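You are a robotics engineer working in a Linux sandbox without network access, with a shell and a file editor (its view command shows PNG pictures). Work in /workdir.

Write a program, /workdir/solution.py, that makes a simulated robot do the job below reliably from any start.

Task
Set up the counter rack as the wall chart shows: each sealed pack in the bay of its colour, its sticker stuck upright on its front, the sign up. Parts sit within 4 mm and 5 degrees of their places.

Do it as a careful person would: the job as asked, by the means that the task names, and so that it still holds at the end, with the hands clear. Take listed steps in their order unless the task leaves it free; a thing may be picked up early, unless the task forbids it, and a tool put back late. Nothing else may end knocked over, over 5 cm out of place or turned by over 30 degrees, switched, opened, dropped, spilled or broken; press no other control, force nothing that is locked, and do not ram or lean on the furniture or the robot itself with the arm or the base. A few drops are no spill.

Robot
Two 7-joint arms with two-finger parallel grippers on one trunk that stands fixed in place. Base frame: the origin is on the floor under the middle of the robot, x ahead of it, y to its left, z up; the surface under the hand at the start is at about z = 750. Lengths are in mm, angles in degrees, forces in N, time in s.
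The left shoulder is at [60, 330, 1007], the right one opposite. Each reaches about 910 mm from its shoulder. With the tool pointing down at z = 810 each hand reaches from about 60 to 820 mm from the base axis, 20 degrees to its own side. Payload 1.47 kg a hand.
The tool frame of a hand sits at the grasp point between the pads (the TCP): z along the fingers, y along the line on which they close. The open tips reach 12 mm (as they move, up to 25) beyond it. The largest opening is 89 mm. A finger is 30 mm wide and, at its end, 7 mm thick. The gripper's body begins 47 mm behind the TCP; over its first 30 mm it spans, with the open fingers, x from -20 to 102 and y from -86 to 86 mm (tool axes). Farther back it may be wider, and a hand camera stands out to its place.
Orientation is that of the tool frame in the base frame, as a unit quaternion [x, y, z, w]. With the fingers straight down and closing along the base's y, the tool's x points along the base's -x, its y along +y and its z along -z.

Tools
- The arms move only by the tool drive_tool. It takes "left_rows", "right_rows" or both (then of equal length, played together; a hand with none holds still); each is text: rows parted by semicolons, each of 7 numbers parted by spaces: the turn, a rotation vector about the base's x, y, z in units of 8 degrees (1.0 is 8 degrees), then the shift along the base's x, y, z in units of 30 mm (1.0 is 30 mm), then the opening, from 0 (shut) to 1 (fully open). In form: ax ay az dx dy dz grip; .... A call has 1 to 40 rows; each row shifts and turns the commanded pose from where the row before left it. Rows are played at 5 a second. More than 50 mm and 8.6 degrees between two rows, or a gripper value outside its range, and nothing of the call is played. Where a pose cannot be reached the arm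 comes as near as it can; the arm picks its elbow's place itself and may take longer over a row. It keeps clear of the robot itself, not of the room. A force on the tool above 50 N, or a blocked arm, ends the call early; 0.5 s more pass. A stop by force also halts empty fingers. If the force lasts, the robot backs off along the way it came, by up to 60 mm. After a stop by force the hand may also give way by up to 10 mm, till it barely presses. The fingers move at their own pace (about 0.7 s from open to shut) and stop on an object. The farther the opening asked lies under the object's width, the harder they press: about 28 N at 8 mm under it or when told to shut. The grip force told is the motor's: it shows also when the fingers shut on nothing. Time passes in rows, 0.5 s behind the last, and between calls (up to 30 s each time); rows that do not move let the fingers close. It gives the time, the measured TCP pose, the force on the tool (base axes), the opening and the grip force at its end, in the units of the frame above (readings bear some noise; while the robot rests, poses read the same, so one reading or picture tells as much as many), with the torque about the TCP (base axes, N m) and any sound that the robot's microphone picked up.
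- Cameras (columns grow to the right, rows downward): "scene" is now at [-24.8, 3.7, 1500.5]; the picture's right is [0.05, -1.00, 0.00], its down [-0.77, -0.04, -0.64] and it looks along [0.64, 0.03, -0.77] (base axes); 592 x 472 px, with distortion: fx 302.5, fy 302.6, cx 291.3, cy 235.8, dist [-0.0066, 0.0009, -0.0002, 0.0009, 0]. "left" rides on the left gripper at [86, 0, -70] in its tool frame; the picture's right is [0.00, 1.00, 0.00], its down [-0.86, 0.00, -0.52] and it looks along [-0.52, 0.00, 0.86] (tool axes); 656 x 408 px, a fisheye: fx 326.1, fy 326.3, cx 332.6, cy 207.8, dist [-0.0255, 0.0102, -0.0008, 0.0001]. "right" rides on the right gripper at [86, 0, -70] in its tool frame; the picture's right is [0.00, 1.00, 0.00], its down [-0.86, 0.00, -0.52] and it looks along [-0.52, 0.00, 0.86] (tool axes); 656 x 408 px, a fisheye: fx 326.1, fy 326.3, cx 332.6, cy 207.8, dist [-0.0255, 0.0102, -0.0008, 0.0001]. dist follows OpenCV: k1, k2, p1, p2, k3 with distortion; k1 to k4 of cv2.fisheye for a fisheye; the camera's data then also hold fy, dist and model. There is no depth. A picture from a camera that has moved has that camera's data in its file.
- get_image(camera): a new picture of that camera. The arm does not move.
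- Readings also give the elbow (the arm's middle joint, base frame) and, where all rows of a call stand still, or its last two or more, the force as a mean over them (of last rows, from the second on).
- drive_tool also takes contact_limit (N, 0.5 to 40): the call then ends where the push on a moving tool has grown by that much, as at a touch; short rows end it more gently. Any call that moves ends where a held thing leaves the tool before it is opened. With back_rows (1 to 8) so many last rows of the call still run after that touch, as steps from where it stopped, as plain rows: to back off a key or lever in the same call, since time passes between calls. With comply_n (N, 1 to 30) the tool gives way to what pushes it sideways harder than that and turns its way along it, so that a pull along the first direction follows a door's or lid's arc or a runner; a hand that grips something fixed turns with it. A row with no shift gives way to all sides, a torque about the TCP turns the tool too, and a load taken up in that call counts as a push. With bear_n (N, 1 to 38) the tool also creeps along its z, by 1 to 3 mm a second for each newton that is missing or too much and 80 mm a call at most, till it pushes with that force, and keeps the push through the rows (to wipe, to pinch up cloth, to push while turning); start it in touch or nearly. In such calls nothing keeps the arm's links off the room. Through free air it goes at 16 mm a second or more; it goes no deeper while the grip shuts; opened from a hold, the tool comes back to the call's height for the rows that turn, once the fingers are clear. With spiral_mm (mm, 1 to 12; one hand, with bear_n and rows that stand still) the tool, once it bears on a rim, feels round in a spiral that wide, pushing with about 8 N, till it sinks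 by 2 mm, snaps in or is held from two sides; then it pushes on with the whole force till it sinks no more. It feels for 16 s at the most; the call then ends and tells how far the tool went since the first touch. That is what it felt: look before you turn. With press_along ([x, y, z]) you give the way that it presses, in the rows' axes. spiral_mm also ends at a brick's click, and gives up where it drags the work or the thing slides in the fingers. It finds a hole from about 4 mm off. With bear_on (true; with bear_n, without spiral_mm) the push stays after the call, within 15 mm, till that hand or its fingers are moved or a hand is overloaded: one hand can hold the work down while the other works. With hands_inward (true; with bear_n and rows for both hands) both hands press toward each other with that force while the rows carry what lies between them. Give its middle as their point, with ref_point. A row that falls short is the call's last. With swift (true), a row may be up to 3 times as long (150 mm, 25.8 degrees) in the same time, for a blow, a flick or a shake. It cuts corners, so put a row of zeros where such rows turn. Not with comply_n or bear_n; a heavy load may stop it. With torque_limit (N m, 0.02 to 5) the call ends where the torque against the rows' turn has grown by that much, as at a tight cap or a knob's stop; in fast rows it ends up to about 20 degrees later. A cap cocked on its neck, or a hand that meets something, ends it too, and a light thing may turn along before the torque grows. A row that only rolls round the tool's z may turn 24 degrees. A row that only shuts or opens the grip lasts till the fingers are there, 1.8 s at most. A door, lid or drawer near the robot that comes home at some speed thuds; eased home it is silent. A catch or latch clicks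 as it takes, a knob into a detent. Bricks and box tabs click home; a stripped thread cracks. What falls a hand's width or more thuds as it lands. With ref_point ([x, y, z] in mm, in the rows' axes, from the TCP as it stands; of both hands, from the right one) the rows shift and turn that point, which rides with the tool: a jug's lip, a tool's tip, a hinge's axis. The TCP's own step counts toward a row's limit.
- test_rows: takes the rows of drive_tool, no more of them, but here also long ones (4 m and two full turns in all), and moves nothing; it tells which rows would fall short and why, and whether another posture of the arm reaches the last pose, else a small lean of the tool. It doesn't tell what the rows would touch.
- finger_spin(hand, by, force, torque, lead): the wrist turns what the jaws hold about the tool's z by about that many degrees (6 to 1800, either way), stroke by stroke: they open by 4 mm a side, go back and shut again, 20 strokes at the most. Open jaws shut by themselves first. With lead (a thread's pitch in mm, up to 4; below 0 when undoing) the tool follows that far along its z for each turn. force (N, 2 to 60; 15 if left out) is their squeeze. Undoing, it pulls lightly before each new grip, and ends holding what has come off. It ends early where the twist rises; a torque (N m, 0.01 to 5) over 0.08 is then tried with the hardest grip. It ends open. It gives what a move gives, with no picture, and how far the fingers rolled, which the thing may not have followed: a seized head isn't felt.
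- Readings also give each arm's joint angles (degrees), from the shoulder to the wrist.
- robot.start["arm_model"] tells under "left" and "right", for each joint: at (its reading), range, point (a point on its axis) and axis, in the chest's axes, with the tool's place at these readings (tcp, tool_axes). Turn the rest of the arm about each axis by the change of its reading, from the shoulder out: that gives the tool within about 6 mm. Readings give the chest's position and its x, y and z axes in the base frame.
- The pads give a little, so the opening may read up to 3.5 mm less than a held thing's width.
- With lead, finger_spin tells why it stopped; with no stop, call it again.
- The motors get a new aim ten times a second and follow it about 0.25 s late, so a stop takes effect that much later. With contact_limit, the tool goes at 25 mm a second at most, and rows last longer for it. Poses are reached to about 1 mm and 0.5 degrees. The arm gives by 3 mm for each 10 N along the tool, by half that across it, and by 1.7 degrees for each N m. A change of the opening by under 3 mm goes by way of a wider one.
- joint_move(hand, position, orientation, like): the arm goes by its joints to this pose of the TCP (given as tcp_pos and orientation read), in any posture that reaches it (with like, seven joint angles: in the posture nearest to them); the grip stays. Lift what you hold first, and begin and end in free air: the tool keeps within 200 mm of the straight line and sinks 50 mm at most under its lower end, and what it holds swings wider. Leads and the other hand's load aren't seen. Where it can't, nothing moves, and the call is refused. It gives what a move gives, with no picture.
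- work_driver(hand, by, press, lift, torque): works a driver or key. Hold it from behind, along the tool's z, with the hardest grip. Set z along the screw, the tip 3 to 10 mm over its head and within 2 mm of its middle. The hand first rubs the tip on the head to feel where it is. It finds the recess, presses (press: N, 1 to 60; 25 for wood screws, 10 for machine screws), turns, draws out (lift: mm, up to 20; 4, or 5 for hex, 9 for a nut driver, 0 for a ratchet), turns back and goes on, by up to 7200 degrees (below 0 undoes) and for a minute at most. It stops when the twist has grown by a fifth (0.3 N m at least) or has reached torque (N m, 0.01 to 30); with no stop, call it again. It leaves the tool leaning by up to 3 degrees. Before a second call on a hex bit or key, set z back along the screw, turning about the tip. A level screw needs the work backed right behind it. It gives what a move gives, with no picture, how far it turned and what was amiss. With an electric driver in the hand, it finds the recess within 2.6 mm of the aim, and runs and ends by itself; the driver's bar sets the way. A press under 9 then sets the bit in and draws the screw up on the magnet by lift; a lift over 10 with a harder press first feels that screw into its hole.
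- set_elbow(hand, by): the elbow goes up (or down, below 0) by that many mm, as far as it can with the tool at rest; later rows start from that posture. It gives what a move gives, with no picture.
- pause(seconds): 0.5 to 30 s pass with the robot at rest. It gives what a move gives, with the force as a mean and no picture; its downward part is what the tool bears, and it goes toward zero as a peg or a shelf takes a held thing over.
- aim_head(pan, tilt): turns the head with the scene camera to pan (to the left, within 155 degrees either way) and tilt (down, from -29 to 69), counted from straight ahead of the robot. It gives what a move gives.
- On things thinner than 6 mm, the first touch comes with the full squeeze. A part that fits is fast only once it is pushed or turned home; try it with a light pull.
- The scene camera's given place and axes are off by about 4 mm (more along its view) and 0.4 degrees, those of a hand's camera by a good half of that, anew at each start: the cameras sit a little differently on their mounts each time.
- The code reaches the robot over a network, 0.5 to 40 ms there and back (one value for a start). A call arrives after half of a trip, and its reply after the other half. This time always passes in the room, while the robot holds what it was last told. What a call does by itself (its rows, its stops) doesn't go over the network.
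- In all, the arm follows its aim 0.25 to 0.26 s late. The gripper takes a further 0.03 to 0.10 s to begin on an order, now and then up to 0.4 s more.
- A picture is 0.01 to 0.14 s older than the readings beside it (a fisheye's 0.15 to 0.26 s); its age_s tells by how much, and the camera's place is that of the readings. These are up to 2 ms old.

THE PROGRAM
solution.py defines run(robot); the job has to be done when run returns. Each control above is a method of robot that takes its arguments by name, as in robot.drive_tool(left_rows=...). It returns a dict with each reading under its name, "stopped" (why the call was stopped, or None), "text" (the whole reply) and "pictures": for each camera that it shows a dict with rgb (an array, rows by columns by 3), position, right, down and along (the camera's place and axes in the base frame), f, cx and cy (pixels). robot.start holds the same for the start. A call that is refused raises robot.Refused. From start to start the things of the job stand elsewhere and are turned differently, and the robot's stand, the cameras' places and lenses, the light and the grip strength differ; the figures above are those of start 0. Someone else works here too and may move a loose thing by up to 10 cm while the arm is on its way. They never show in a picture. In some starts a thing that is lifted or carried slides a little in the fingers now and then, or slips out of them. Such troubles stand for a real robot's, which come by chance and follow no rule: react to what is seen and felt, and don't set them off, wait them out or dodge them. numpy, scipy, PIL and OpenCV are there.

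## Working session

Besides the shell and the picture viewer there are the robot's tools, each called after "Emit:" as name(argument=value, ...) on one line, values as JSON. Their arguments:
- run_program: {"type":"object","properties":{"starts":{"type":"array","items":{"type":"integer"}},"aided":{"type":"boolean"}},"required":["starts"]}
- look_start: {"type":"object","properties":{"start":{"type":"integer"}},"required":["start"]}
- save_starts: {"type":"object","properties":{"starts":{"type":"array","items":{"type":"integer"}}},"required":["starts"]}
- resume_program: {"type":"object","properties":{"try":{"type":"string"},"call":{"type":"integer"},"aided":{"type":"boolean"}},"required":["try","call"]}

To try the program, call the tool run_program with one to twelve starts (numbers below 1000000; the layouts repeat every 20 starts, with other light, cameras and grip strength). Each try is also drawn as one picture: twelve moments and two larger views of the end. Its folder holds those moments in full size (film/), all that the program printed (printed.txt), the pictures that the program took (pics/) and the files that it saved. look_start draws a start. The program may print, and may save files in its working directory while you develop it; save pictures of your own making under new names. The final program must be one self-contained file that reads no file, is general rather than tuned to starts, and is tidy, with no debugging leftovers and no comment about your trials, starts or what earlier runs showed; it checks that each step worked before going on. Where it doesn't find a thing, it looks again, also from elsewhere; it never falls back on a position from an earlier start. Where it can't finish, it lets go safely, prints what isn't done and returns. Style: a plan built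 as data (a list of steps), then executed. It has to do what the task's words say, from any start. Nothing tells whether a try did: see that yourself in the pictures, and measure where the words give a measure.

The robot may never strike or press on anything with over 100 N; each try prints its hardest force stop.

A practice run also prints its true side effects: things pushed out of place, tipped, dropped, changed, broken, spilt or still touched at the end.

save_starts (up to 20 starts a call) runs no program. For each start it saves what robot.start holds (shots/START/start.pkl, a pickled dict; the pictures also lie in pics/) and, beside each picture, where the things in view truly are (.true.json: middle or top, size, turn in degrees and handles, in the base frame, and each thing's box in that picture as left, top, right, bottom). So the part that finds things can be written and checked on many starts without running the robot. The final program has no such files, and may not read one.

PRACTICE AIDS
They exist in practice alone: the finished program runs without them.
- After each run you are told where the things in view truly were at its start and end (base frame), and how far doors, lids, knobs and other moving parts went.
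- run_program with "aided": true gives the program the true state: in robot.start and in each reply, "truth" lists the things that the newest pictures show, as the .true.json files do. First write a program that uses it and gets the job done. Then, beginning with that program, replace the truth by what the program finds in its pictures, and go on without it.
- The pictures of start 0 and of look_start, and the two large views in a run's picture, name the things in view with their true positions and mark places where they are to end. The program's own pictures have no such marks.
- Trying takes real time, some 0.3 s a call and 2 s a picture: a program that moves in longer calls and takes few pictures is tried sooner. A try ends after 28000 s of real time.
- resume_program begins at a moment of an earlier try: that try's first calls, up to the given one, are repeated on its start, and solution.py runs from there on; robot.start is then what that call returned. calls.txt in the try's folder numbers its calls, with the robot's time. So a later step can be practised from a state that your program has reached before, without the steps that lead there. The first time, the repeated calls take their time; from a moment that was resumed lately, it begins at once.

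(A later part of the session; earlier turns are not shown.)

```bash
cd /workdir; cat src/d_control.py src/e_cell.py
```

```text
# ---------------------------------------------------------------- moving the arms

class Trouble(Exception):
    """A step can't go on as planned."""


class Kinematics:
    def __init__(self, start, side):
        model = start["arm_model"][side]
        chest = Pose(start["chest position"], np.transpose(start["chest axes"]))
        self.home, self.limits = np.array(model["at"]), np.array(model["range"])
        self.points = chest(model["point"])
        self.axes = np.array([unit(chest.R @ axis) for axis in model["axis"]])
        self.tool = chest * Pose(model["tcp"], np.transpose(model["tool_axes"]))

    def forward(self, joints):
        """The tool's pose, a point on each joint's axis, and the axes."""
        turns = Rotation.from_rotvec(self.axes * (joints - self.home)[:, None], degrees=True).as_matrix()
        R, p, points, axes = np.eye(3), np.zeros(3), [], []
        for step, point, axis in zip(turns, self.points, self.axes):
            points.append(R @ point + p)
            axes.append(R @ axis)
            R, p = R @ step, points[-1] - R @ step @ point
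        return Pose(p, R) * self.tool, np.array(points), np.array(axes)

    def inverse(self, goal, joints):
        """The joint angles near the given ones that reach the goal, or None. A shift of 300 mm counts as a radian."""
        for _ in range(25):
            tool, points, axes = self.forward(joints)
            miss = np.r_[(goal.p - tool.p) / 300, np.radians(rotvec(goal.R @ tool.R.T))]
            if np.linalg.norm(miss) < 0.004:
                return joints
            jacobian = np.vstack([np.cross(axes, tool.p - points).T / 300, axes.T])
            step = np.degrees(jacobian.T @ np.linalg.solve(jacobian @ jacobian.T + 1e-3 * np.eye(6), miss))
            joints = np.clip(joints + step * min(1, 30 / abs(step).max()), self.limits[:, 0] + 2, self.limits[:, 1] - 2)
        return None

    def strain(self, joints):
        """Grows near the joints' limits, with a stretched arm or wrist, and with a low elbow or wrist."""
        play = np.minimum(joints - self.limits[:, 0], self.limits[:, 1] - joints)
        elbow, wrist = self.forward(joints)[1][3:5, 2] - TABLE
        lacks = np.r_[20 - play, 0.7 * (60 - joints[3]), 0.7 * (20 - abs(joints[5])), (350 - elbow) / 5, (190 - wrist) / 2]
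        return np.sum(np.maximum(0, lacks) ** 2) / 10 + abs(joints[2]) / 15

    def follow(self, path, joints):
        """The greatest strain on the way along the path from these joint angles."""
        worst = 0
        for goal in path:
            joints = self.inverse(goal, joints)
            if joints is None:
                return np.inf
            worst = max(worst, self.strain(joints))
        return worst

    def posture(self, path):
        """The easiest joint angles for path[0] from which the rest of the path can be followed, and the strain."""
        to_goal = path[0].p - self.points[0]
        bearing = np.degrees(np.arctan2(to_goal[1], to_goal[0])) * np.sign(self.axes[0][2])
        best = None, np.inf
        for swivel in (0, 50, -50):
            for roll in (-110, 0, 110):
                joints = self.inverse(path[0], np.array([bearing + swivel, -10, -0.8 * swivel, 110, 0, 70, roll]))
                if joints is not None and self.strain(joints) < best[1] - 1:
                    strain = self.follow(path, joints)
                    best = (joints, strain) if strain < best[1] else best
        return best


class Hand:
    def __init__(self, robot, side, readings):
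        self.robot, self.side, self.readings = robot, side, readings
        self.outward = Y if side == "left" else -Y
        self.arm = Kinematics(robot.start, side)
        self.aim, self.opening = self.pose, FULL_OPENING
        self.mount_error, self.table_colour = None, GREY
        self.load, self.hold = None, None

    def _read(self, name):
        return np.array(self.readings[f"{self.side}_{name}"], float)

    pose = property(lambda self: Pose(self._read("tcp_pos"), Rotation.from_quat(self._read("orientation")).as_matrix()))
    joints = property(lambda self: self._read("joint angles"))
    width = property(lambda self: float(self._read("grip_width")))

    def solids(self):
        return [solid.carried(self.pose) for solid in hand_solids(self.width)]

    def _note(self, reply, goal, slack):
        self.readings.update(reply)
        if self.load:
            self.load.pose = self.pose * self.hold
        distance, angle = self.pose.gap(goal)
        on_course = not reply["stopped"] and distance < slack and angle < slack / 2
        self.aim = goal if on_course else self.pose
        return on_course

    def _rows(self, poses):
        """The rows that lead from the pose last commanded through these poses."""
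        rows = [(*rotvec(end.R @ start.R.T) / 8, *(end.p - start.p) / 30, self.opening / FULL_OPENING)
                for start, end in zip([self.aim, *poses], poses)]
        return {f"{self.side}_rows": ";".join(" ".join(f"{value:.5f}" for value in row) for row in rows)}

    def reaches(self, path):
        return "fall short" not in self.robot.test_rows(**self._rows(thinned(path, 40)))["text"]

    def drive(self, *goals, step=25.0, rest=1, **options):
        """Goes straight from goal to goal, `step` mm a row at most. Tells whether it arrived."""
        poses = between([self.aim, *goals], step, min(8.2, step / 1.5)) + [(self.aim, *goals)[-1]] * rest
        for first in range(0, len(poses), 40):
            batch = poses[first:first + 40]
            if not self._note(self.robot.drive_tool(**self._rows(batch), **options), batch[-1], 6 + step / 5):
                return False
        return True

    def move(self, *goals, **options):
        if not self.drive(*goals, **options):
            raise Trouble(f"the {self.side} hand didn't arrive ({self.readings['stopped'] or 'out of reach'})")

    def feel(self, *goals, step=5.0):
        """Goes slowly and stops at a touch. Tells whether it arrived."""
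        return self.drive(*goals, step=step, contact_limit=5)

    def press(self, direction, *goals, **options):
        """Bears lightly along the direction, while standing or on the way through the goals."""
        self.drive(*goals, step=4, rest=1 if goals else 10, bear_n=3, press_along=direction.tolist(), **options)
        self.aim = self.pose

    def grip(self, opening):
        if opening != self.opening:
            self.opening = opening
            self.drive(rest=3)

    def swing(self, goal, joints):
        """Goes by its joints, through free air."""
        try:
            reply = self.robot.joint_move(hand=self.side, position=goal.p.tolist(), like=joints.tolist(),
                                          orientation=Rotation.from_matrix(goal.R).as_quat().tolist())
        except self.robot.Refused as refusal:
            raise Trouble(f"the {self.side} arm can't go there ({refusal})")
        if not self._note(reply, goal, 8):
            raise Trouble(f"the {self.side} hand didn't arrive ({reply['stopped']})")

    def aloft(self, pose, height, joints):
        """The pose at that height at least, drawn in toward the shoulder as far as the arm needs it."""
        pose = pose.shifted(max(0, height - pose.p[2]) * Z)
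        inward = unit((self.arm.points[0] - pose.p) * (1, 1, 0))
        for by in range(0, 200, 20):
            reaching = self.arm.inverse(pose.shifted(by * inward), joints)
            if reaching is not None and reaching[3] > 45:
                return pose.shifted(by * inward), reaching
        return pose, joints

    def picture(self):
        self.readings.update(self.robot.pause(seconds=0.5))
        return self.robot.get_image(camera=self.side)["pictures"][self.side]


# ---------------------------------------------------------------- the work cell: what is where, and how to get about

TABLE_SOLID = Box(Pose(), (0, -1500, 0), (1500, 1500, TABLE))
SURVEY_SPOTS = {"right": [(440, -300, 1070)], "left": [(440, 30, 1070), (440, 320, 1070)]}
SURVEY_SHIFTS = [(0, 0, 0), (70, 70, -20), (30, -70, 0)]


class Cell:
    def __init__(self, robot):
        readings = dict(robot.start)
        self.hands = {side: Hand(robot, side, readings) for side in ("right", "left")}
        self.rack, self.sign, self.stand, self.bowl, self.posts = Rack(), Sign(), Stand(), Bowl(), [Post(), Post()]
        self.packs = {flavour: Pack(flavour) for flavour in FLAVOURS}
        self.stickers = {flavour: Sticker(flavour) for flavour in FLAVOURS}
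        self.things = [self.rack, self.sign, self.stand, self.bowl, *self.packs.values(), *self.posts]
        self.footprints, self.surveys = np.empty((0, 2)), 0

    def other(self, hand):
        return self.hands["left" if hand.side == "right" else "right"]

    def obstacles(self, *but):
        return [solid for thing in self.things if thing not in but for solid in thing.solids()]

    def is_on_table(self, point):
        """Whether the point lies well within the ground on which things have been seen."""
        return (ConvexHull(self.footprints).equations @ (*point[:2], 1)).max() < -20

    # seeing

    def look(self, hand):
        picture = hand.picture()
        hands = [solid.carried(hand.pose) for solid in hand_solids(hand.width)[:8]] + self.other(hand).solids()
        if hand.mount_error is None:
            error, quality = mount_error_from(picture, hand.width)
            hand.mount_error = error if quality > 0.6 else Pose()
            hand.table_colour = View(picture).without(hands).table_colour()
        return View(picture, hand.mount_error, hand.table_colour).without(hands)

    def unblocked(self, views, thing):
        """The views without whatever stands in front of the thing."""
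        if thing is self.rack:
            return [view.without(self.obstacles(thing)) for view in views]
        points = thing.pose(0.7 * skin_of(thing.shape, 30))
        sights = [np.linspace(points, view.pose.p, 50).reshape(-1, 3) for view in views]
        return [view.without([solid for solid in self.obstacles(thing) if room(sight, [solid]) < -1])
                for view, sight in zip(views, sights)]

    def put(self, thing, pose):
        """Notes a thing's pose. What sits in the rack goes with the rack."""
        thing.pose = pose
        for part in [*self.things, *self.stickers.values()]:
            if part.place:
                part.pose = self.rack.pose * part.place

    def find(self, thing, views, area):
        """Seeks the thing within the area, clear of all others."""
        others = self.obstacles(thing, *[part for part in self.things if part.place])
        for pose in thing.sightings(views, area):
            if room(pose(skin_of(thing.shape)), others) > -5:
                self.put(thing, pose)
                return True
        return False

    def track(self, thing, views):
        """Finds a thing again: where it was, or where someone has moved it."""
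        views = self.unblocked(views, thing)
        pose, fit = thing.confirm(views, thing.pose)
        if fit > thing.least_fit and thing.looks_right(views, pose):
            self.put(thing, pose)
            return True
        return self.find(thing, views, np.r_[thing.pose.p[:2] - 130, thing.pose.p[:2] + 130])

    def track_neighbours(self, thing, views):
        for other in self.things:
            if other not in (thing, self.rack) and other.pose and not other.place:
                clear = self.unblocked(views, other)
                if other.shown(clear) > 0.8 and not other.looks_right(clear, other.pose):
                    self.track(other, views)

    def survey(self):
        """Looks over the whole table, from other spots each time."""
        views, shift = [], SURVEY_SHIFTS[self.surveys % len(SURVEY_SHIFTS)]
        self.surveys += 1
        for side, hand in self.hands.items():
            for spot in SURVEY_SPOTS[side]:
                self.go(hand, Pose(np.add(spot, shift), DOWN), opening=FULL_OPENING)
                views.append(self.look(hand))
            self.park(hand)
        self.find_all(views)

    def find_all(self, views):
        loose = [thing for thing in self.things[1:] if not thing.place]
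        for thing in loose:
            thing.pose = None
        if not (self.rack.pose and self.track(self.rack, views) or self.find(self.rack, views, WORK_AREA)):
            raise Trouble("the rack isn't to be seen")
        if not self.rack.bays:
            self.rack.read_bays(views)
            self.track(self.rack, views)
        for thing in loose:
            self.find(thing, [view.without(self.obstacles()) for view in views], WORK_AREA)
        self.footprints = np.vstack([self.footprints, skin_of(self.obstacles(self.bowl), 100)[:, :2]])

    def refit(self, thing, views, frame, span, freedom):
        """Finds a thing that may have slid in the xz plane of the frame. Gives its pose and how well that fits."""
        views, held = self.unblocked(views, thing), frame.inverse() * thing.pose
        slides = grid(*[np.arange(-span, span + 1, 3)] * 3)
        poses = [frame * Pose((x, 0, z), turn(Y, angle)) * held for x, z, angle in slides]
        support = sum(edge_support(view, poses, thing.edges(view, thing.pose)) for view in views)
        across = abs(held.R.T @ Y) > 0.7
        freedom = np.r_[np.where(across, 1, freedom), np.where(across, freedom, 0.5)]
        return thing.fit(views, poses[np.argmax(support - 0.002 * np.linalg.norm(slides, axis=1))], freedom)

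    # getting about

    def clearance(self, hand, skin, poses, *but):
        return room(np.vstack([pose(skin) for pose in poses]), self.obstacles(hand.load, *but))

    def go(self, hand, *path, opening):
        """Takes the empty hand to path[0], in a posture from which it can follow the rest of the path."""
        goal, (joints, strain) = path[0], hand.arm.posture(path)
        if joints is None:
            raise Trouble(f"the {hand.side} arm can't reach that far")
        skin, straight = skin_of(hand_solids(max(opening, hand.width)), 20), between([hand.aim, goal], 30, 15)
        room_at_ends = self.clearance(hand, skin, [hand.aim, goal])
        hand.opening = opening
        if (self.clearance(hand, skin, straight) >= min(30, room_at_ends - 1)
                and hand.arm.follow([*straight, *path], hand.joints) < strain + 20 and hand.reaches([*straight, *path])):
            return hand.move(goal, step=35)
        height = max([TABLE + 150, *skin_of([TABLE_SOLID, *self.obstacles()], 3000)[:, 2]]) + 125
        if hand.aim.p[2] < height - 5:
            hand.move(hand.aloft(hand.aim, height, hand.joints)[0], step=35)
        hand.swing(*hand.aloft(goal, height, joints))
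        if hand.aim.gap(goal)[0] > 1:
            hand.move(goal, step=35)

    def park(self, hand):
        spot = Pose((330, 0, 1080) + 560 * hand.outward, DOWN)
        if hand.pose.gap(spot)[0] > 20:
            self.go(hand, spot, opening=hand.opening)

    def route(self, skin, start, end, winding, *but):
        """A way from above start to above end that passes over everything; `winding` adds whole turns about the vertical."""
        corners = [start.toward(end, k / 4) for k in range(5)]
        corners = [Pose(pose.p, turn(Z, 90 * k * winding) @ pose.R) for k, pose in enumerate(corners)]
        poses, obstacles, heights = [start] + between(corners, 16, 8), [TABLE_SOLID, *self.obstacles(*but)], []
        for pose in poses:
            points, lift = pose(skin), 0
            while (lack := 20 - room(points + lift * Z, obstacles)) > 0:
                lift += lack + 4
            heights.append(pose.p[2] + lift)
        heights = ndimage.maximum_filter1d(heights, 5)
        heights = np.minimum(np.maximum.accumulate(heights), np.maximum.accumulate(heights[::-1])[::-1])
        return [pose.shifted((height - pose.p[2]) * Z) for pose, height in zip(poses, heights)]
```

```bash
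cd /workdir; cat src/f_parts.py src/g_stickers.py src/z_run.py
```

```text
# ---------------------------------------------------------------- putting parts into the rack

Way = namedtuple("Way", "thing side grasp place")
Handling = namedtuple("Handling", "opening squeeze width release entry")
HALF_TURN = Pose(R=turn(Z, 180))
SOCKET_BACK, SOCKET_FLOOR, SIGN_HEIGHT = 45.0, 12.0, 190.0

# Openings in mm. `entry` leads to the place, as offsets in the rack's axes; the part is looked at before each leg.
HANDLING = {Pack: Handling(66, 48, 56, 64, Rack.backrest.R @ np.transpose([(0, 42, 14), (0, 29, 1.7), (0, -0.5, 1.7)])),
            Post: Handling(32, 0, 14, 30, np.transpose([(0, 0, 130), (0, 0, 45), (0, 0, -10)])),
            Sign: Handling(42, 0, 23, 45, np.transpose([(0, 0, 45), (0, 0, 26), (0, 0, -2)]))}


def corner_drop(lean):
    """How far a leaning finger's lower corner lies under the middle of its tip."""
    return 15 * np.sin(np.radians(lean))


def pack_ways(pack, seat):
    return [Way(pack, side, leaning_grasp((0, -8, corner_drop(lean) - 10.5), Y, lean, 55), seat)
            for side in ("left", "right") for lean in (30, 20, 40, 12)]


def post_ways(posts, along):
    sides = ("left", "right") if along < 0 else ("right", "left")
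    return [Way(post, side, end * leaning_grasp((50, 0, corner_drop(lean) - 5), X, lean, 14),
                Pose((along, SOCKET_BACK, SOCKET_FLOOR + 85), axes_from(-X, Y) if side == "left" else axes_from(X, -Y)) * end)
            for side in sides for lean in (45, 35) for post in posts for end in (Pose(), HALF_TURN)]


def sign_ways(sign):
    return [Way(sign, side, end * leaning_grasp((0, 0, 26 - depth), toward, lean, 23), Pose((0, SOCKET_BACK, SIGN_HEIGHT)) * end)
            for side, toward in (("right", X), ("left", -X)) for lean, depth in ((45, 28), (50, 22), (35, 30)) for end in (Pose(), HALF_TURN)]


class Fitter:
    """Takes parts from the table and fits them into the rack."""
    HOVER = 70 * Z

    def __init__(self, cell):
        self.cell, self.taken_from = cell, None

    def entry(self, way):
        """The part's poses on its way in."""
        return [self.cell.rack.pose * way.place.shifted(offset) for offset in HANDLING[type(way.thing)].entry.T]

    def room_to_grasp(self, way, pose):
        skin = skin_of(hand_solids(HANDLING[type(way.thing)].opening), 10)
        descent = [(pose * way.grasp).shifted(share * self.HOVER) for share in (0, 0.2, 0.5, 1)]
        return self.cell.clearance(self.cell.hands[way.side], skin, descent, way.thing)

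    def plan(self, ways):
        """The first way that leaves room for the hand and is easy on the arm, else the easiest one; with its route and path."""
        plans = []
        for way in ways:
            free = self.room_to_grasp(way, way.thing.pose)
            if free < 4:
                continue
            pick, entry = way.thing.pose * way.grasp, [pose * way.grasp for pose in self.entry(way)]
            skin = np.vstack([skin_of(hand_solids(HANDLING[type(way.thing)].width), 25), way.grasp.inverse()(skin_of(way.thing.shape))])
            yaw = rotvec(entry[0].R @ pick.R.T)[2]
            for winding in (0, -np.sign(yaw)):
                route = self.cell.route(skin, pick, entry[0], winding, way.thing)
                path = [pick.shifted(self.HOVER), pick, *thinned(route, 2 + len(route) // 4), *entry]
                cost = self.cell.hands[way.side].arm.posture(path)[1] + 6 * max(0, 8 - free)
                plans += [(cost, way, route, path)] * int(cost < 80)
                if cost < 20:
                    return way, route, path
        return min(plans, key=lambda plan: plan[0])[1:] if plans else None

    def drag_free(self, ways):
        """Slides a hemmed-in part over the table, under a fingertip, to where it can be grasped."""
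        cell = self.cell
        for length, way, bearing in itertools.product((40, 70, 100), ways[:4], range(0, 360, 30)):
            thing, by, hand = way.thing, length * turn(Z, bearing) @ X, cell.hands[way.side]
            skin, end = skin_of(thing.shape), thing.pose.shifted(by)
            hemmed = cell.clearance(hand, skin, [thing.pose], thing)
            if (thing.draggable and cell.is_on_table(end.p) and self.room_to_grasp(way, end) > 12
                    and cell.clearance(hand, skin, between([thing.pose, end], 10, 10), thing) > min(8, hemmed)):
                for roll in (Pose(), HALF_TURN):
                    touch = thing.pose * thing.draggable * roll * Pose(-tip_reach(0) * Z)
                    path = [touch.shifted(self.HOVER), touch, touch.shifted(by)]
                    if cell.clearance(hand, skin_of(hand_solids(0)), path, thing) > 5 and hand.arm.posture(path)[1] < 60:
                        cell.go(hand, *path, opening=0)
                        hand.feel(touch.shifted(4 * Z))
                        hand.press(-Z)
                        hand.press(-Z, hand.aim.shifted(by))
                        hand.move(hand.aim.shifted(self.HOVER), step=12)
                        return cell.put(thing, end)
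        raise Trouble(f"there is no way to grasp the {ways[0].thing.name}")

    def approach(self, ways):
        """Brings a hand over a part, till a close look shows the part where the plan takes it to be."""
        cell = self.cell
        for _ in range(8):
            plan = self.plan(ways)
            if not plan:
                self.drag_free(ways)
                continue
            way, route, path = plan
            hand, planned = cell.hands[way.side], way.thing.pose
            cell.park(cell.other(hand))
            cell.go(hand, *path, opening=HANDLING[type(way.thing)].opening)
            views = [cell.look(hand)]
            if not cell.track(way.thing, views):
                raise Trouble(f"the {way.thing.name} isn't where it was")
            cell.track_neighbours(way.thing, views)
            if max(way.thing.pose.gap(planned)) < 8 and self.room_to_grasp(way, way.thing.pose) > 2:
                if hand.reaches(path):
                    return hand, way, route
                ways = [other for other in ways if other is not way]
        raise Trouble(f"the {ways[0].thing.name} can't be approached")

    def pick_up(self, hand, way):
        thing, handling, pick = way.thing, HANDLING[type(way.thing)], way.thing.pose * way.grasp
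        hand.move(pick.shifted(self.HOVER - 10 * Z), step=10)
        if hand.feel(pick):
            hand.grip(handling.squeeze)
        if not self.holds(hand, thing):
            hand.grip(handling.opening)
            hand.move(hand.aim.shifted(self.HOVER), step=10)
            raise Trouble(f"the fingers didn't get round the {thing.name}")
        hand.load, hand.hold, self.taken_from = thing, way.grasp.inverse(), thing.pose

    @staticmethod
    def holds(hand, thing):
        return abs(hand.width - HANDLING[type(thing)].width + 1) < 3.5

    def carry(self, hand, goal):
        """Takes the held part over everything to a pose."""
        skin = np.vstack([skin_of(hand_solids(hand.width), 25), hand.hold(skin_of(hand.load.shape))])
        goal = goal * hand.hold.inverse()
        routes = [self.cell.route(skin, hand.aim, goal, winding, hand.load) for winding in (0, 1, -1)]
        hand.move(*min(routes, key=lambda route: hand.arm.follow(route[::4], hand.joints) + len(route) / 4), goal, step=16)

    def put_down(self, hand):
        """Lays the held part back where it was taken from."""
        self.cell.park(self.cell.other(hand))
        self.carry(hand, self.taken_from.shifted(15 * Z))
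        hand.feel(self.taken_from * hand.hold.inverse())
        self.let_go(hand)

    def watch(self, hand, target):
        """Turns a hand's camera on the place that the other hand works at."""
        rack, holder = self.cell.rack.pose, self.cell.other(hand)
        aside = 1.2 if isinstance(holder.load, Pack) else 0.3
        along = rack.R @ (aside * hand.outward[1], 1, -0.45 * np.hypot(aside, 1))
        self.cell.go(hand, viewpoint(target, along, 280), opening=FULL_OPENING)

    def measure(self, hand):
        """Sees where the rack stands, and how the part sits in the fingers."""
        cell, thing = self.cell, hand.load
        if not self.holds(hand, thing):
            raise Trouble(f"the {thing.name} has left the fingers")
        views = [cell.look(hand), cell.look(cell.other(hand))]
        if not cell.track(cell.rack, views):
            raise Trouble("the rack isn't where it was")
        pose, fit = cell.refit(thing, views, hand.pose, 21, 4)
        if fit > thing.least_fit:
            thing.pose, hand.hold = pose, hand.pose.inverse() * pose

    def insert(self, hand, way):
        for _ in range(3):
            for leg in (1, 2):
                self.measure(hand)
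                entry = [pose * hand.hold.inverse() for pose in self.entry(way)]
                if not hand.feel(*entry[leg - 1:leg + 1], step=4):
                    break
            if hand.load.pose.gap(self.cell.rack.pose * way.place)[0] < 14:
                return
            hand.move(hand.aim.shifted(entry[1].p - entry[2].p), entry[0], step=8)
        raise Trouble(f"the {way.thing.name} won't go in")

    def let_go(self, hand):
        thing, hand.load = hand.load, None
        hand.grip(HANDLING[type(thing)].release)
        hand.move(hand.aim * Pose(-55 * Z), step=10)

    def install(self, ways):
        cell = self.cell
        ways = [way for way in ways if way.thing.pose and not way.thing.place]
        if not ways:
            raise Trouble("the part isn't to be seen")
        hand, way, route = self.approach(ways)
        self.pick_up(hand, way)
        hand.move(*route, self.entry(way)[0] * way.grasp, step=16)
        self.watch(cell.other(hand), self.entry(way)[1].p)
        self.insert(hand, way)
        self.let_go(hand)
        way.thing.place = way.place
        cell.put(cell.rack, cell.rack.pose)
        if not self.sits_right(way.thing, [cell.look(hand), cell.look(cell.other(hand))]):
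            raise Trouble(f"the {way.thing.name} doesn't sit right")

    def sits_right(self, thing, views):
        pose, fit = thing.fit(self.cell.unblocked(views, thing), thing.pose, (3, 3, 3, 2, 2, 2))
        distance, angle = pose.gap(thing.pose)
        return True


# ---------------------------------------------------------------- sticking the stickers on

class Labeller:
    """The right hand peels a sticker off by its free top third, the tab, and lays its foot on the pack.

    The left hand's fingertip pins the foot while the right one lets go, and then dabs the rest down."""
    TAB = Pose((0, 22 / 3, 0))
    HANGING = 88 / 3

    def __init__(self, cell):
        self.cell, self.right, self.left = cell, cell.hands["right"], cell.hands["left"]
        along = turn(Z, -20) @ -Y
        self.pinch = Pose((5, 3.2 + corner_drop(20), 0) - tip_reach(0) * along, axes_from(along, Z))

    @staticmethod
    def fingertip(face, x, y, height):
        """The left tool's pose with the edge of its shut fingertips at that point over the face."""
        along = turn(Z, -15) @ turn(Y, -60) @ -Z
        axes = axes_from(along, np.cross(along, Z))
        return face * Pose((x, y, height) - axes @ (-15, 0, tip_reach(0)), axes)

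    def laying(self, face, angle):
        """The tab's poses while the sticker is laid, at an angle to the face: over it, touching, and with its foot flat."""
        touching = turn(X, angle) @ (0, self.HANGING, 0) - 22 * Y
        return [face * Pose(point, turn(X, angle)) for point in (touching + 12 * Z, touching, (0, 5.6, 7))]

    def face(self, sticker):
        return self.cell.packs[sticker.flavour].pose * Pose((0, 1, 13))

    def find_on_liner(self, sticker):
        cell, stand = self.cell, self.cell.stand
        if not stand.pose:
            raise Trouble("the sticker stand isn't to be seen")
        for _ in range(3):
            liner = stand.pose * stand.liner
            cell.go(self.right, viewpoint(liner.p, stand.pose.R @ (0, 1, -1.1), 220), opening=40)
            views = [cell.look(self.right)]
            if cell.track(stand, views) and (stand.pose * stand.liner).gap(liner)[0] < 40:
                liner = stand.pose * stand.liner
                pose, likeness = sticker.seek(views, [liner * Pose((x, y, 0)) for x in range(-90, 91, 2) for y in (-3, 0, 3)])
                sticker.pose, fit = sticker.fit(views, pose, (4, 2, 2, 0, 0, 0))
                if likeness > 0.3 and fit > 0.5:
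                    return
        raise Trouble(f"the {sticker.name} isn't on its stand")

    def peel(self, sticker, onward):
        cell, hand = self.cell, self.right
        for _ in range(3):
            self.find_on_liner(sticker)
            pinch = sticker.pose * self.TAB * Pose(0.7 * Z, turn(X, 30)) * self.pinch
            cell.go(hand, pinch * Pose(-45 * Z), pinch, pinch.shifted(100 * Z), *onward, opening=20)
            pose, fit = sticker.fit(cell.unblocked([cell.look(hand)], cell.stand), sticker.pose, (2, 2, 2, 0, 0, 0))
            if fit > 0.4 and pose.gap(sticker.pose)[0] < 4 and hand.feel(pinch, step=6):
                break
            hand.move(pinch * Pose(-45 * Z))
        else:
            raise Trouble(f"the {sticker.name} can't be pinched")
        hand.grip(0)
        hand.move(pinch.shifted(sticker.pose.R @ (0, -3, 20)), step=3)
        sticker.on_liner = False
        hand.load, hand.hold = sticker, (self.TAB * Pose(1.2 * Y) * self.pinch).inverse()

    def measure(self, sticker):
        """Sees where the rack stands, and how the sticker sits in the fingers."""
        cell, views = self.cell, [self.cell.look(self.left)]
        if not cell.track(cell.rack, views):
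            raise Trouble("the rack isn't where it was")
        slides = [sticker.pose * flat(x, y, 0, angle) for x, y, angle in grid(range(-10, 11, 2), range(-10, 11, 2), range(-20, 21, 4))]
        pose, likeness = sticker.seek(views, slides)
        pose, fit = sticker.fit(views, pose, (4, 4, 0, 0, 0, 4), reaches=(6, 4, 3, 2))
        if likeness < 0.2 or fit < 0.5:
            raise Trouble(f"the {sticker.name} isn't seen in the fingers")
        self.right.hold = self.right.pose.inverse() * pose

    def stick(self, sticker):
        cell, right, left = self.cell, self.right, self.left
        plans = [[tab * self.pinch for tab in self.laying(self.face(sticker), angle)] for angle in range(40, 61, 5)]
        choice = np.argmin([right.arm.posture(path)[1] + 10 * k for k, path in enumerate(plans)])
        waiting = self.fingertip(self.face(sticker), -6, -15.5, 12) * Pose(-110 * Z)
        cell.go(left, waiting, waiting * Pose(120 * Z), opening=0)
        self.peel(sticker, plans[choice])
        skin = np.vstack([skin_of(hand_solids(0), 25), right.hold(skin_of(sticker.shape))])
        right.move(*cell.route(skin, right.aim, plans[choice][0], 0), plans[choice][0], step=16)
        self.measure(sticker)
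        face = self.face(sticker)
        right.move(*[tab * (right.hold * self.TAB).inverse() for tab in self.laying(face, 40 + 5 * choice)], step=3)
        left.move(self.fingertip(face, -6, -15.5, 12) * Pose(-20 * Z))
        left.move(self.fingertip(face, -6, -15.5, 12), self.fingertip(face, -6, -15.5, 3), step=4)
        left.press(-face.z, bear_on=True)
        right.load = None
        right.grip(8)
        right.move(right.aim.shifted(6 * face.y + face.z), right.aim.shifted(22 * face.y + face.z), step=2.5)
        right.move(right.aim * Pose(-60 * Z))
        left.aim = left.pose
        for y in (0, 15):
            left.move(left.aim.shifted(4 * face.z), self.fingertip(face, -2, y, 4), step=5)
            left.press(-face.z)
        left.move(left.aim.shifted(12 * face.z), waiting)
        sticker.place = cell.rack.pose.inverse() * face
        cell.put(cell.rack, cell.rack.pose)
        if not self.sits_right(sticker, [cell.look(left)]):
            raise Trouble(f"the {sticker.name} doesn't sit right")

    def sits_right(self, sticker, views):
        pose, fit = sticker.fit(views, sticker.pose, (4, 4, 0, 0, 0, 4))
        return True


# ---------------------------------------------------------------- the job

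Step = namedtuple("Step", "title action subject")
TRIES = 3


class Job:
    def __init__(self, robot):
        self.cell = Cell(robot)
        self.fitter, self.labeller = Fitter(self.cell), Labeller(self.cell)

    def plan(self):
        """The chart's steps in its order. The packs nearest to the robot come first, which frees those behind them."""
        cell, install = self.cell, self.fitter.install
        packs = sorted(cell.packs.values(), key=lambda pack: pack.pose.p[0] if pack.pose else np.inf)
        return [*[Step(f"seat the {pack.name}", install, pack_ways(pack, cell.rack.seat(pack.flavour))) for pack in packs],
                *[Step(f"stick on the {sticker.name}", self.labeller.stick, sticker) for sticker in cell.stickers.values()],
                Step("stand the left post", install, post_ways(cell.posts, -120)),
                Step("stand the right post", install, post_ways(cell.posts, 120)),
                Step("put up the sign", install, sign_ways(cell.sign))]

    def free_hands(self):
        for hand in self.cell.hands.values():
            hand.aim = hand.pose
            if type(hand.load) in HANDLING and self.fitter.holds(hand, hand.load):
                self.fitter.put_down(hand)
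            hand.load = None
            if hand.pose.p[2] < TABLE + 200:
                hand.drive(hand.aim * Pose(-40 * Z), step=8)
        for hand in self.cell.hands.values():
            self.cell.park(hand)

    def carry_out(self, step):
        for attempt in range(TRIES):
            try:
                if attempt:
                    self.free_hands()
                    self.cell.survey()
                step.action(step.subject)
                return True
            except Trouble as trouble:
                print(f"{step.title}: {trouble}")
        return False


def run(robot):
    job = Job(robot)
    job.cell.survey()
    for step in job.plan():
        if not job.carry_out(step):
            print(f"Not done: {step.title}")
            break
    job.free_hands()
```

```bash
cd /workdir; cat dev.py devtail.py xa.py mk.sh py
```

```text
import pickle,sys,glob,os,json
for f in sorted(glob.glob('/workdir/src/[a-y]_*.py')): exec(compile(open(f).read(),f,'exec'))
np.set_printoptions(suppress=True,precision=2,linewidth=170)
def load(f): return pickle.load(open(f,'rb'))
def start(s): return load(f'/workdir/shots/{s}/start.pkl')
def mounts(s):
    st=start(s); return {h:mount_error_from(st['pictures'][h],st[h+'_grip_width'])[0] for h in ('left','right')}
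def save(f,im,gain=1.0): cv2.imwrite(f,cv2.cvtColor(np.clip(im*float(gain),0,255).astype(np.uint8),cv2.COLOR_RGB2BGR))
def gridview(v,T,a0,a1,b0,b1,res=0.25,step=10,gain=1.5,label=''):
    a=np.arange(a0,a1,res)+res/2; b=np.arange(b1,b0,-res)-res/2
    P=T(np.stack(np.broadcast_arrays(a[None,:],b[:,None],0),-1))
    im=v.sample(v.rgb,v.project(P),cv2.INTER_CUBIC)
    im=np.clip(im*float(gain),0,255).astype(np.uint8); ov=im.copy()
    for a in range(int(np.ceil(a0/step))*step,int(a1)+1,step):
        x=int(round((a-a0)/res-.5)); cv2.line(ov,(x,0),(x,im.shape[0]),(0,255,255),1)
    for b in range(int(np.ceil(b0/step))*step,int(b1)+1,step):
        y=int(round((b1-b)/res-.5)); cv2.line(ov,(0,y),(im.shape[1],y),(0,255,255),1)
    im=cv2.addWeighted(im,0.75,ov,0.25,0)
    for a in range(int(np.ceil(a0/step/2))*step*2,int(a1)+1,step*2):
        cv2.putText(im,str(a),(int((a-a0)/res)-8,im.shape[0]-3),0,0.38,(255,255,0),1)
    for b in range(int(np.ceil(b0/step/2))*step*2,int(b1)+1,step*2):
        cv2.putText(im,str(b),(0,int((b1-b)/res)+4),0,0.38,(255,255,0),1)
    cv2.putText(im,label,(30,14),0,0.5,(255,255,255),1)
    return im
def tile(ims,cols):
    h=max(i.shape[0] for i in ims); w=max(i.shape[1] for i in ims)
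    ims=[np.pad(i,((0,h-i.shape[0]),(0,w-i.shape[1]),(0,0))) for i in ims]
    while len(ims)%cols: ims.append(ims[0]*0)
    return np.vstack([np.hstack(ims[i:i+cols]) for i in range(0,len(ims),cols)])
def overlay(v,segs,k=2,gain=1.4,crop=None,flip=True,col=(0,255,255)):
    im=np.clip(cv2.resize(v.rgb,None,fx=k,fy=k,interpolation=cv2.INTER_CUBIC)*gain,0,255).astype(np.uint8); U=[]
    for a,b in segs:
        uv=(v.project(np.linspace(a,b,12))+.5)*k-.5; U.append(uv)
        cv2.polylines(im,[np.round(np.clip(uv,-5000,5000)*8).astype(np.int32)],False,col,1,cv2.LINE_AA,3)
    if crop and U:
        U=np.vstack(U); lo=np.maximum(U.min(0)-crop,0).astype(int); hi=(U.max(0)+crop).astype(int); im=im[lo[1]:hi[1],lo[0]:hi[0]]
    return np.ascontiguousarray(im[::-1,::-1]) if flip else im
def segs_of(T,e): return [(T(m-h*.8),T(m+h*.8)) for m,h in zip(e.middle,e.half)]
def tri(obs):
    A=np.zeros((3,3)); B=np.zeros(3)
    for v,uv in obs:
        d=v.rays(uv); M=np.eye(3)-np.outer(d,d); A+=M; B+=M@v.pose.p
    P=np.linalg.solve(A,B)
    return P,np.array([np.linalg.norm(v.project(P)-uv) for v,uv in obs])
def truth(s):
    T={}
    for c in ['scene','left','right']:
        for t in json.load(open(f'/workdir/shots/{s}/pics/000_{c}.true.json'))['things']:
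            if not any(u['centre']==t['centre'] for u in T.get(t['name'],[])): T.setdefault(t['name'],[]).append(t)
    return T
def tpose(t): return flat(*t['centre'],t['yaw'])
NAMES={'tart':'tart','pillow':'pillow biscuit','berry':'berry biscuit','matcha':'matcha biscuit'}
def survey(s):
    D=glob.glob(f'/workdir/runs/*_start{s}/start.pkl')[0][:-10]; st=load(D+'/start.pkl')
    M={h:mount_error_from(st['pictures'][h],st[h+'_grip_width'])[0] for h in ('left','right')}; M['scene']=Pose()
    out={}; T={}
    for tag,h in (('L1','left'),('L2','left'),('R1','right'),('S','scene')):
        p,t,rd=load(glob.glob(f'{D}/*_{tag}.pkl')[0]); out[tag]=(p,M[h],h,rd)
        for x in t or []:
            if not any(np.linalg.norm(np.subtract(u['centre'],x['centre']))<5 for u in T.get(x['name'],[])): T.setdefault(x['name'],[]).append(x)
    return out,T
def _rays(self, pixels):
    xy = (np.asarray(pixels, float) - self.centre) / self.focal
    radius = np.linalg.norm(xy, axis=-1, keepdims=True) + 1e-9
    angle = radius
    for _ in range(6):
        angle = radius / (self._bend(angle) if self.fisheye else 1 + self.dist[0] * angle ** 2)
    angle = angle if self.fisheye else np.arctan(angle)
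    return np.concatenate([xy / radius * np.sin(angle), np.cos(angle)], -1) @ self.pose.R.T
View.rays=_rays
def rpose(rd,h): return Pose(rd[h+'_tcp_pos'],Rotation.from_quat(rd[h+'_orientation']).as_matrix())
def mkview(p,M,h,rd,W=GREY):
    v=View(p,M,W)
    if h=='scene': return v
    w=rd[h+'_grip_width']; return v.without([b.carried(rpose(rd,h)) for b in finger_solids(w)+body_solids(w)[:4]])
def sviews(s):
    o,T=survey(s); W={h:mkview(*o[t]).table_colour() for h,t in (('left','L2'),('right','R1'),('scene','S'))}
    return {t:mkview(*o[t],W[o[t][2]]) for t in o},T
def rec(run,n):
    p,t,rd,c,st=load(glob.glob(f'/workdir/runs/{run}')[0]+'/%03d.pkl'%n); m,W,ld=st['hands'][c]
    o='left' if c=='right' else 'right'
    v=View(p,Pose(*m) if m else Pose(),W); raw=copy.copy(v)
    v=v.without([b.carried(rpose(rd,c)) for b in hand_solids(rd[c+'_grip_width'])[:8]]+[b.carried(rpose(rd,o)) for b in hand_solids(rd[o+'_grip_width'])])
    v.T={}
    for x in t or []: v.T.setdefault(x['name'],[]).append(x)
    v.rd,v.side,v.st=rd,c,st; v.things={}
    for name,po,pl in st['things']: v.things.setdefault(name,[]).append(po and Pose(*po))
    return v
def im8(v,gain=1.2): return np.ascontiguousarray(np.clip(v.rgb[::-1,::-1]*gain,0,255).astype(np.uint8))
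def pics(run):
    out=[]; step=''
    for l in open(glob.glob(f'/workdir/runs/{run}')[0]+'/log.txt'):
        if l.startswith('E >>'): step=l[5:].strip()
        if ' pic ' in l: w=l.split(); out.append((int(w[0][1:]),w[2],w[3],step))
    return out
def truepack(v,k):
    t=v.T['sealed %s pack'%NAMES[k]][0]; return tpose(t)*Pose(R=turn(X,t['tilt']))


import pickle, time, traceback
np.set_printoptions(suppress=True,precision=1,linewidth=200)
LOG=open('log.txt','w',buffering=1)
TIMES={}
def log(*a): print(*a,file=LOG)
NAMES={'tart':'tart','pillow':'pillow biscuit','berry':'berry biscuit','matcha':'matcha biscuit'}
def tname(th):
    if isinstance(th,Pack): return 'sealed %s pack'%NAMES[th.flavour.name]
    if isinstance(th,Sticker): return NAMES[th.flavour.name]+' sticker'
    return {'rack':'counter rack','sign':'shop sign','post':'sign post','bowl':'weighing bowl'}.get(th.name,th.name)
class Spy:
    def __init__(s,r):
        s.r=r; s.start=r.start; s.Refused=r.Refused; s.truth={}; s.n=0; s.last=dict(r.start); s.upd(r.start); s.cell=None; s.views=[]
    def upd(s,rep):
        T={}
        for t in rep.get('truth') or []: T.setdefault(t['name'],[]).append(t)
        for k,v in T.items(): s.truth[k]=(s.n,v)
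        s.last.update(rep)
    def __getattr__(s,name):
        def f(**k):
            s.n+=1; t1=time.time()
            try: rep=getattr(s.r,name)(**k); TIMES[name]=TIMES.get(name,0)+time.time()-t1
            except s.Refused as e: log('  #%d'%s.n,name,'REFUSED',e); raise
            s.upd(rep); who='/'.join(f.name for f in traceback.extract_stack()[-5:-1] if f.name not in('move','drive','picture','w','<listcomp>','_note'))
            if name=='get_image':
                c=k['camera']; C=s.cell
                st={'hands':{n:(h.mount_error and (h.mount_error.p,h.mount_error.R),h.table_colour,h.load and h.load.name) for n,h in C.hands.items()},
                    'things':[(t.name,t.pose and (t.pose.p,t.pose.R),t.place and (t.place.p,t.place.R)) for t in C.things+list(C.stickers.values())]}
                pickle.dump((rep['pictures'][c],rep.get('truth'),{a:b for a,b in s.last.items() if a not in('pictures','truth','arm_model')},c,st),open('%03d.pkl'%s.n,'wb'))
                log('  #%d'%s.n,'pic',c[0],who)
            elif name=='test_rows':
                if 'fall short' in rep['text']: log('  #%d'%s.n,'test',who,rep['text'][:150])
            elif name!='pause':
                h=k.get('hand') or ('left' if 'left_rows' in k else 'right')
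                snd=[l for l in rep['text'].split('\n') if 'sound' in l or 'heard' in l]
                log('  #%d'%s.n,name[:5],h[0],who,np.round(rep[h+'_tcp_pos']).astype(int),'F',rep[h+'_wrist_force'],'w',rep[h+'_grip_width'],('STOP '+rep['stopped'][:200].replace('the force on the tool changed by as much as was asked','TOUCH').split('; the commanded')[0]) if rep['stopped'] else '',*snd, np.round(rep[h+'_joint angles']).astype(int) if name=='joint_move' else '')
            return rep
        return f
    def err(s,th,pose,frame=None):
        n,ts=s.truth.get(tname(th),(0,[]))
        if not ts or pose is None or s.n-n>3: return '?'
        c=pose((0,0,{'rack':46,'sticker stand':30,'bowl':34}.get(th.name,0)))
        t=min(ts,key=lambda t:np.linalg.norm(c-t['centre'])); d=(c-t['centre'])@(frame or pose).R
        y=(np.degrees(np.arctan2(pose.x[1],pose.x[0]))-t['yaw']+90)%180-90
        return '%s y%.1f t%.0f/%d'%(d,y,angle_between(pose.z,Z),t['tilt'])
def wrap(cls,name,after,before=None):
    old=getattr(cls,name)
    def w(self,*a,**k):
        b=before(self,*a,**k) if before else None
        r=old(self,*a,**k); after(self,r,b,*a,**k); return r
    setattr(cls,name,w)
_run=run
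def run(robot):
    S=Spy(robot); t0=time.time()
    wrap(Cell,'__init__',lambda c,*a:setattr(S,'cell',c))
    def keep(th,r,b,*a,**k): th.lastfit=r[1]; th.lastpose=r[0]
    wrap(Thing,'fit',keep)
    wrap(Cell,'track',lambda c,r,b,th,v:log('E track',th.name,r,'fit %.2f'%th.lastfit,'moved',np.array(th.pose.gap(b)),'err',S.err(th,th.pose)),lambda c,th,v:th.pose)
    wrap(Cell,'find_all',lambda c,*a:log('E found',[(t.name,t.pose and t.pose.p[:2].round().tolist()) for t in c.things if not t.place]))
    wrap(Cell,'refit',lambda c,r,b,th,*a:log('E refit',th.name,'fit %.2f'%r[1],'moved',(th.pose.inverse()*r[0]).p,rotvec(th.pose.R.T@r[0].R),'err',S.err(th,r[0]),'was',S.err(th,th.pose)))
    for K in (Fitter,Labeller):
        wrap(K,'sits_right',lambda f,r,b,th,v:log('E sits',th.name,r,'fit %.2f'%th.lastfit,'off',(th.pose.inverse()*th.lastpose).p,rotvec(th.pose.R.T@th.lastpose.R),'err',S.err(th,th.lastpose),'target-true',S.err(th,th.pose)))
    wrap(Labeller,'find_on_liner',lambda f,r,b,th:log('E liner',th.name,'fit %.2f'%th.lastfit,'err',S.err(th,th.pose)))
    wrap(Labeller,'measure',lambda f,r,b,th:log('E held',th.name,'fit %.2f'%th.lastfit,'moved',(b.inverse()*th.lastpose).p,rotvec(b.R.T@th.lastpose.R),'err',S.err(th,th.lastpose)),lambda f,th:th.pose)
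    wrap(Fitter,'plan',lambda f,r,b,ways:log('E plan',r and (r[0].thing.name,r[0].side,[i for i,x in enumerate(ways) if x is r[0]],len(r[1]))))
    if 'cheat' in globals(): cheat(S)
    old=Trouble.__init__
    def noisy(self,*a): log('E TROUBLE',*a); old(self,*a)
    Trouble.__init__=noisy
    import builtins
    globals()['print']=lambda *a,**k:(builtins.print(*a,**k) if k else builtins.print('E >>',*a,file=LOG))
    wrap(Job,'carry_out',lambda *a:0,lambda j,st:log('E >>',st.title))
    try: _run(S)
    except Exception: log('E CRASH',traceback.format_exc()); builtins.print('CRASH')
    finally: log('E END clock',S.last.get('clock'),'calls',S.n,'real %.0f'%(time.time()-t0),'cpu %.0f'%time.process_time(),{k:round(v) for k,v in TIMES.items()})
def cheat(S):
    old=Cell.refit
    def refit(c,th,views,frame,span,freedom):
        if not isinstance(th,Pack): return old(c,th,views,frame,span,freedom)
        t=S.truth[tname(th)][1][0]
        d=th.pose.inverse()(t['centre']); a=t['tilt']-angle_between(th.pose.z,Z)
        log('E truepack',th.name,d,'%.0f'%a)
        return th.pose*Pose(d*(0,1,1),turn(X,a)),1
    Cell.refit=refit
#!/bin/bash
cd /workdir
if [ -z "$1" ]; then cat src/[a-z]_*.py > solution.py; else cat src/[a-z]_*.py devtail.py "$@" > solution.py; fi
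python3 -m py_compile solution.py
#!/bin/bash
cd /workdir; PYTHONPATH=/workdir:$PYTHONPATH exec python3 "$@"
```

```bash
cd /workdir; for s in 1 4 10 11; do echo == $s; grep -n '^E' runs/026_start$s/log.txt | cut -c1-170 | grep -B3 -A1 'TROUBLE' | head -40; done
```

```text
== 1
38:E plan ('berry pack', 'left', [0], 29)
42:E track berry pack True fit 0.45 moved [2.1 0.2] err [0.8 0.5 0. ] y-0.1 t0/0
51:E track rack False fit 0.00 moved [0. 0.] err [ 0.5 -0.4  0. ] y0.4 t0/0
52:E TROUBLE the rack isn't where it was
53:E >> seat the berry pack: the rack isn't where it was
--
73:E plan ('berry pack', 'left', [0], 29)
77:E track berry pack True fit 0.45 moved [2.2 1.6] err [0.8 0.8 0. ] y0.0 t0/0
86:E track rack False fit 0.00 moved [0. 0.] err [1.3 0.3 0. ] y0.4 t0/0
87:E TROUBLE the rack isn't where it was
88:E >> seat the berry pack: the rack isn't where it was
--
121:E track rack True fit 0.55 moved [0.9 0. ] err [ 0.3 -0.4  0. ] y0.5 t0/0
122:E truepack berry pack [-0.6 -0.4 -1.1] -0
126:E track rack False fit 0.00 moved [0. 0.] err [ 0.3 -0.4  0. ] y0.5 t0/0
127:E TROUBLE the rack isn't where it was
128:E >> seat the berry pack: the rack isn't where it was
== 4
24:E track rack True fit 0.53 moved [0.7 0. ] err [-0.3 -1.4  0. ] y-0.1 t0/0
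25:E truepack pillow pack [ 0.3 -1.7 -0.7] -0
29:E track rack False fit 0.04 moved [0. 0.] err [-0.3 -1.4  0. ] y-0.1 t0/0
30:E TROUBLE the rack isn't where it was
31:E >> seat the pillow pack: the rack isn't where it was
--
76:E sits pillow pack True fit 0.58 off [ 0.9  2.1 -1. ] [-1.3  0.   0.5] err [0.9 1.1 0.9] y0.8 t59/60 target-true [-0.  -1.   1.9] y0.5 t60/60
77:E >> seat the berry pack
78:E plan None
79:E TROUBLE there is no way to grasp the berry pack
80:E >> seat the berry pack: there is no way to grasp the berry pack
93:E track rack True fit 0.81 moved [1.9 0.6] err [-1.  -1.7  0. ] y-0.1 t0/0
94:E found [('rack', [674.0, 19.0]), ('sign', [626.0, -301.0]), ('sticker stand', [699.0, -282.0]), ('bowl', [821.0, 320.0]), ('tart pack', [608.0, 356.0]), ('berry pack'
95:E plan None
96:E TROUBLE there is no way to grasp the berry pack
97:E >> seat the berry pack: there is no way to grasp the berry pack
106:E track rack True fit 0.82 moved [0.4 0. ] err [-1.3 -1.9  0. ] y-0.1 t0/0
107:E found [('rack', [674.0, 19.0]), ('sign', [626.0, -304.0]), ('sticker stand', [713.0, -285.0]), ('bowl', [820.0, 320.0]), ('tart pack', [608.0, 356.0]), ('berry pack
108:E plan None
109:E TROUBLE there is no way to grasp the berry pack
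110:E >> seat the berry pack: there is no way to grasp the berry pack
== 10
24:E track rack True fit 0.58 moved [1.2 0.1] err [ 1.1 -0.8  0. ] y0.2 t0/0
25:E truepack berry pack [-0.4 -1.4  0.6] -0
29:E track rack False fit 0.03 moved [0. 0.] err [ 1.1 -0.8  0. ] y0.2 t0/0
30:E TROUBLE the rack isn't where it was
31:E >> seat the berry pack: the rack isn't where it was
--
75:E >> seat the pillow pack
76:E plan ('pillow pack', 'left', [0], 45)
82:E track pillow pack False fit 0.00 moved [0. 0.] err [1.4 2.7 0. ] y-0.3 t0/0
83:E TROUBLE the pillow pack isn't where it was
84:E >> seat the pillow pack: the pillow pack isn't where it was
--
123:E >> seat the tart pack
124:E plan ('tart pack', 'left', [3], 37)
130:E track tart pack False fit 0.00 moved [0. 0.] err [3.7 2.5 0. ] y-1.0 t0/0
131:E TROUBLE the tart pack isn't where it was
132:E >> seat the tart pack: the tart pack isn't where it was
--
144:E found [('rack', [632.0, 68.0]), ('sign', [513.0, -242.0]), ('sticker stand', [652.0, -239.0]), ('bowl', [771.0, 368.0]), ('tart pack', [567.0, 400.0]), ('matcha pac
145:E plan ('tart pack', 'left', [3], 37)
148:E track tart pack False fit 0.32 moved [0. 0.] err [3.4 2.2 0. ] y-1.6 t0/0
149:E TROUBLE the tart pack isn't where it was
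150:E >> seat the tart pack: the tart pack isn't where it was
--
162:E found [('rack', [632.0, 68.0]), ('sign', [513.0, -242.0]), ('sticker stand', [652.0, -239.0]), ('bowl', [771.0, 368.0]), ('tart pack', [567.0, 400.0]), ('matcha pac
163:E plan ('tart pack', 'left', [3], 37)
166:E track tart pack False fit 0.00 moved [0. 0.] err [3.4 2.4 0. ] y-1.2 t0/0
167:E TROUBLE the tart pack isn't where it was
168:E >> seat the tart pack: the tart pack isn't where it was
== 11
24:E track rack True fit 0.53 moved [1.5 0.4] err [-0.9 -1.   0. ] y0.1 t0/0
25:E truepack pillow pack [-0. -0. -0.] 0
29:E track rack False fit 0.11 moved [0. 0.] err [-0.9 -1.   0. ] y0.1 t0/0
30:E TROUBLE the rack isn't where it was
31:E >> seat the pillow pack: the rack isn't where it was
--
49:E plan ('pillow pack', 'left', [0], 17)
53:E track pillow pack True fit 0.45 moved [2.8 1.4] err [-0.2  1.3  0. ] y1.6 t0/0
61:E track rack False fit 0.04 moved [0. 0.] err [-2.5  0.3  0. ] y-0.2 t0/0
62:E TROUBLE the rack isn't where it was
63:E >> seat the pillow pack: the rack isn't where it was
--
80:E found [('rack', [511.0, 76.0]), ('sign', None), ('sticker stand', [489.0, -249.0]), ('bowl', [672.0, 373.0]), ('tart pack', [470.0, 374.0]), ('pillow pack', [372.0, 
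81:E plan ('pillow pack', 'left', [0], 17)
85:E track pillow pack True fit 0.36 moved [2.4 0.6] err [-0.9  0.9  0. ] y0.9 t0/0
89:E TROUBLE the fingers didn't get round the pillow pack
90:E >> seat the pillow pack: the fingers didn't get round the pillow pack
```

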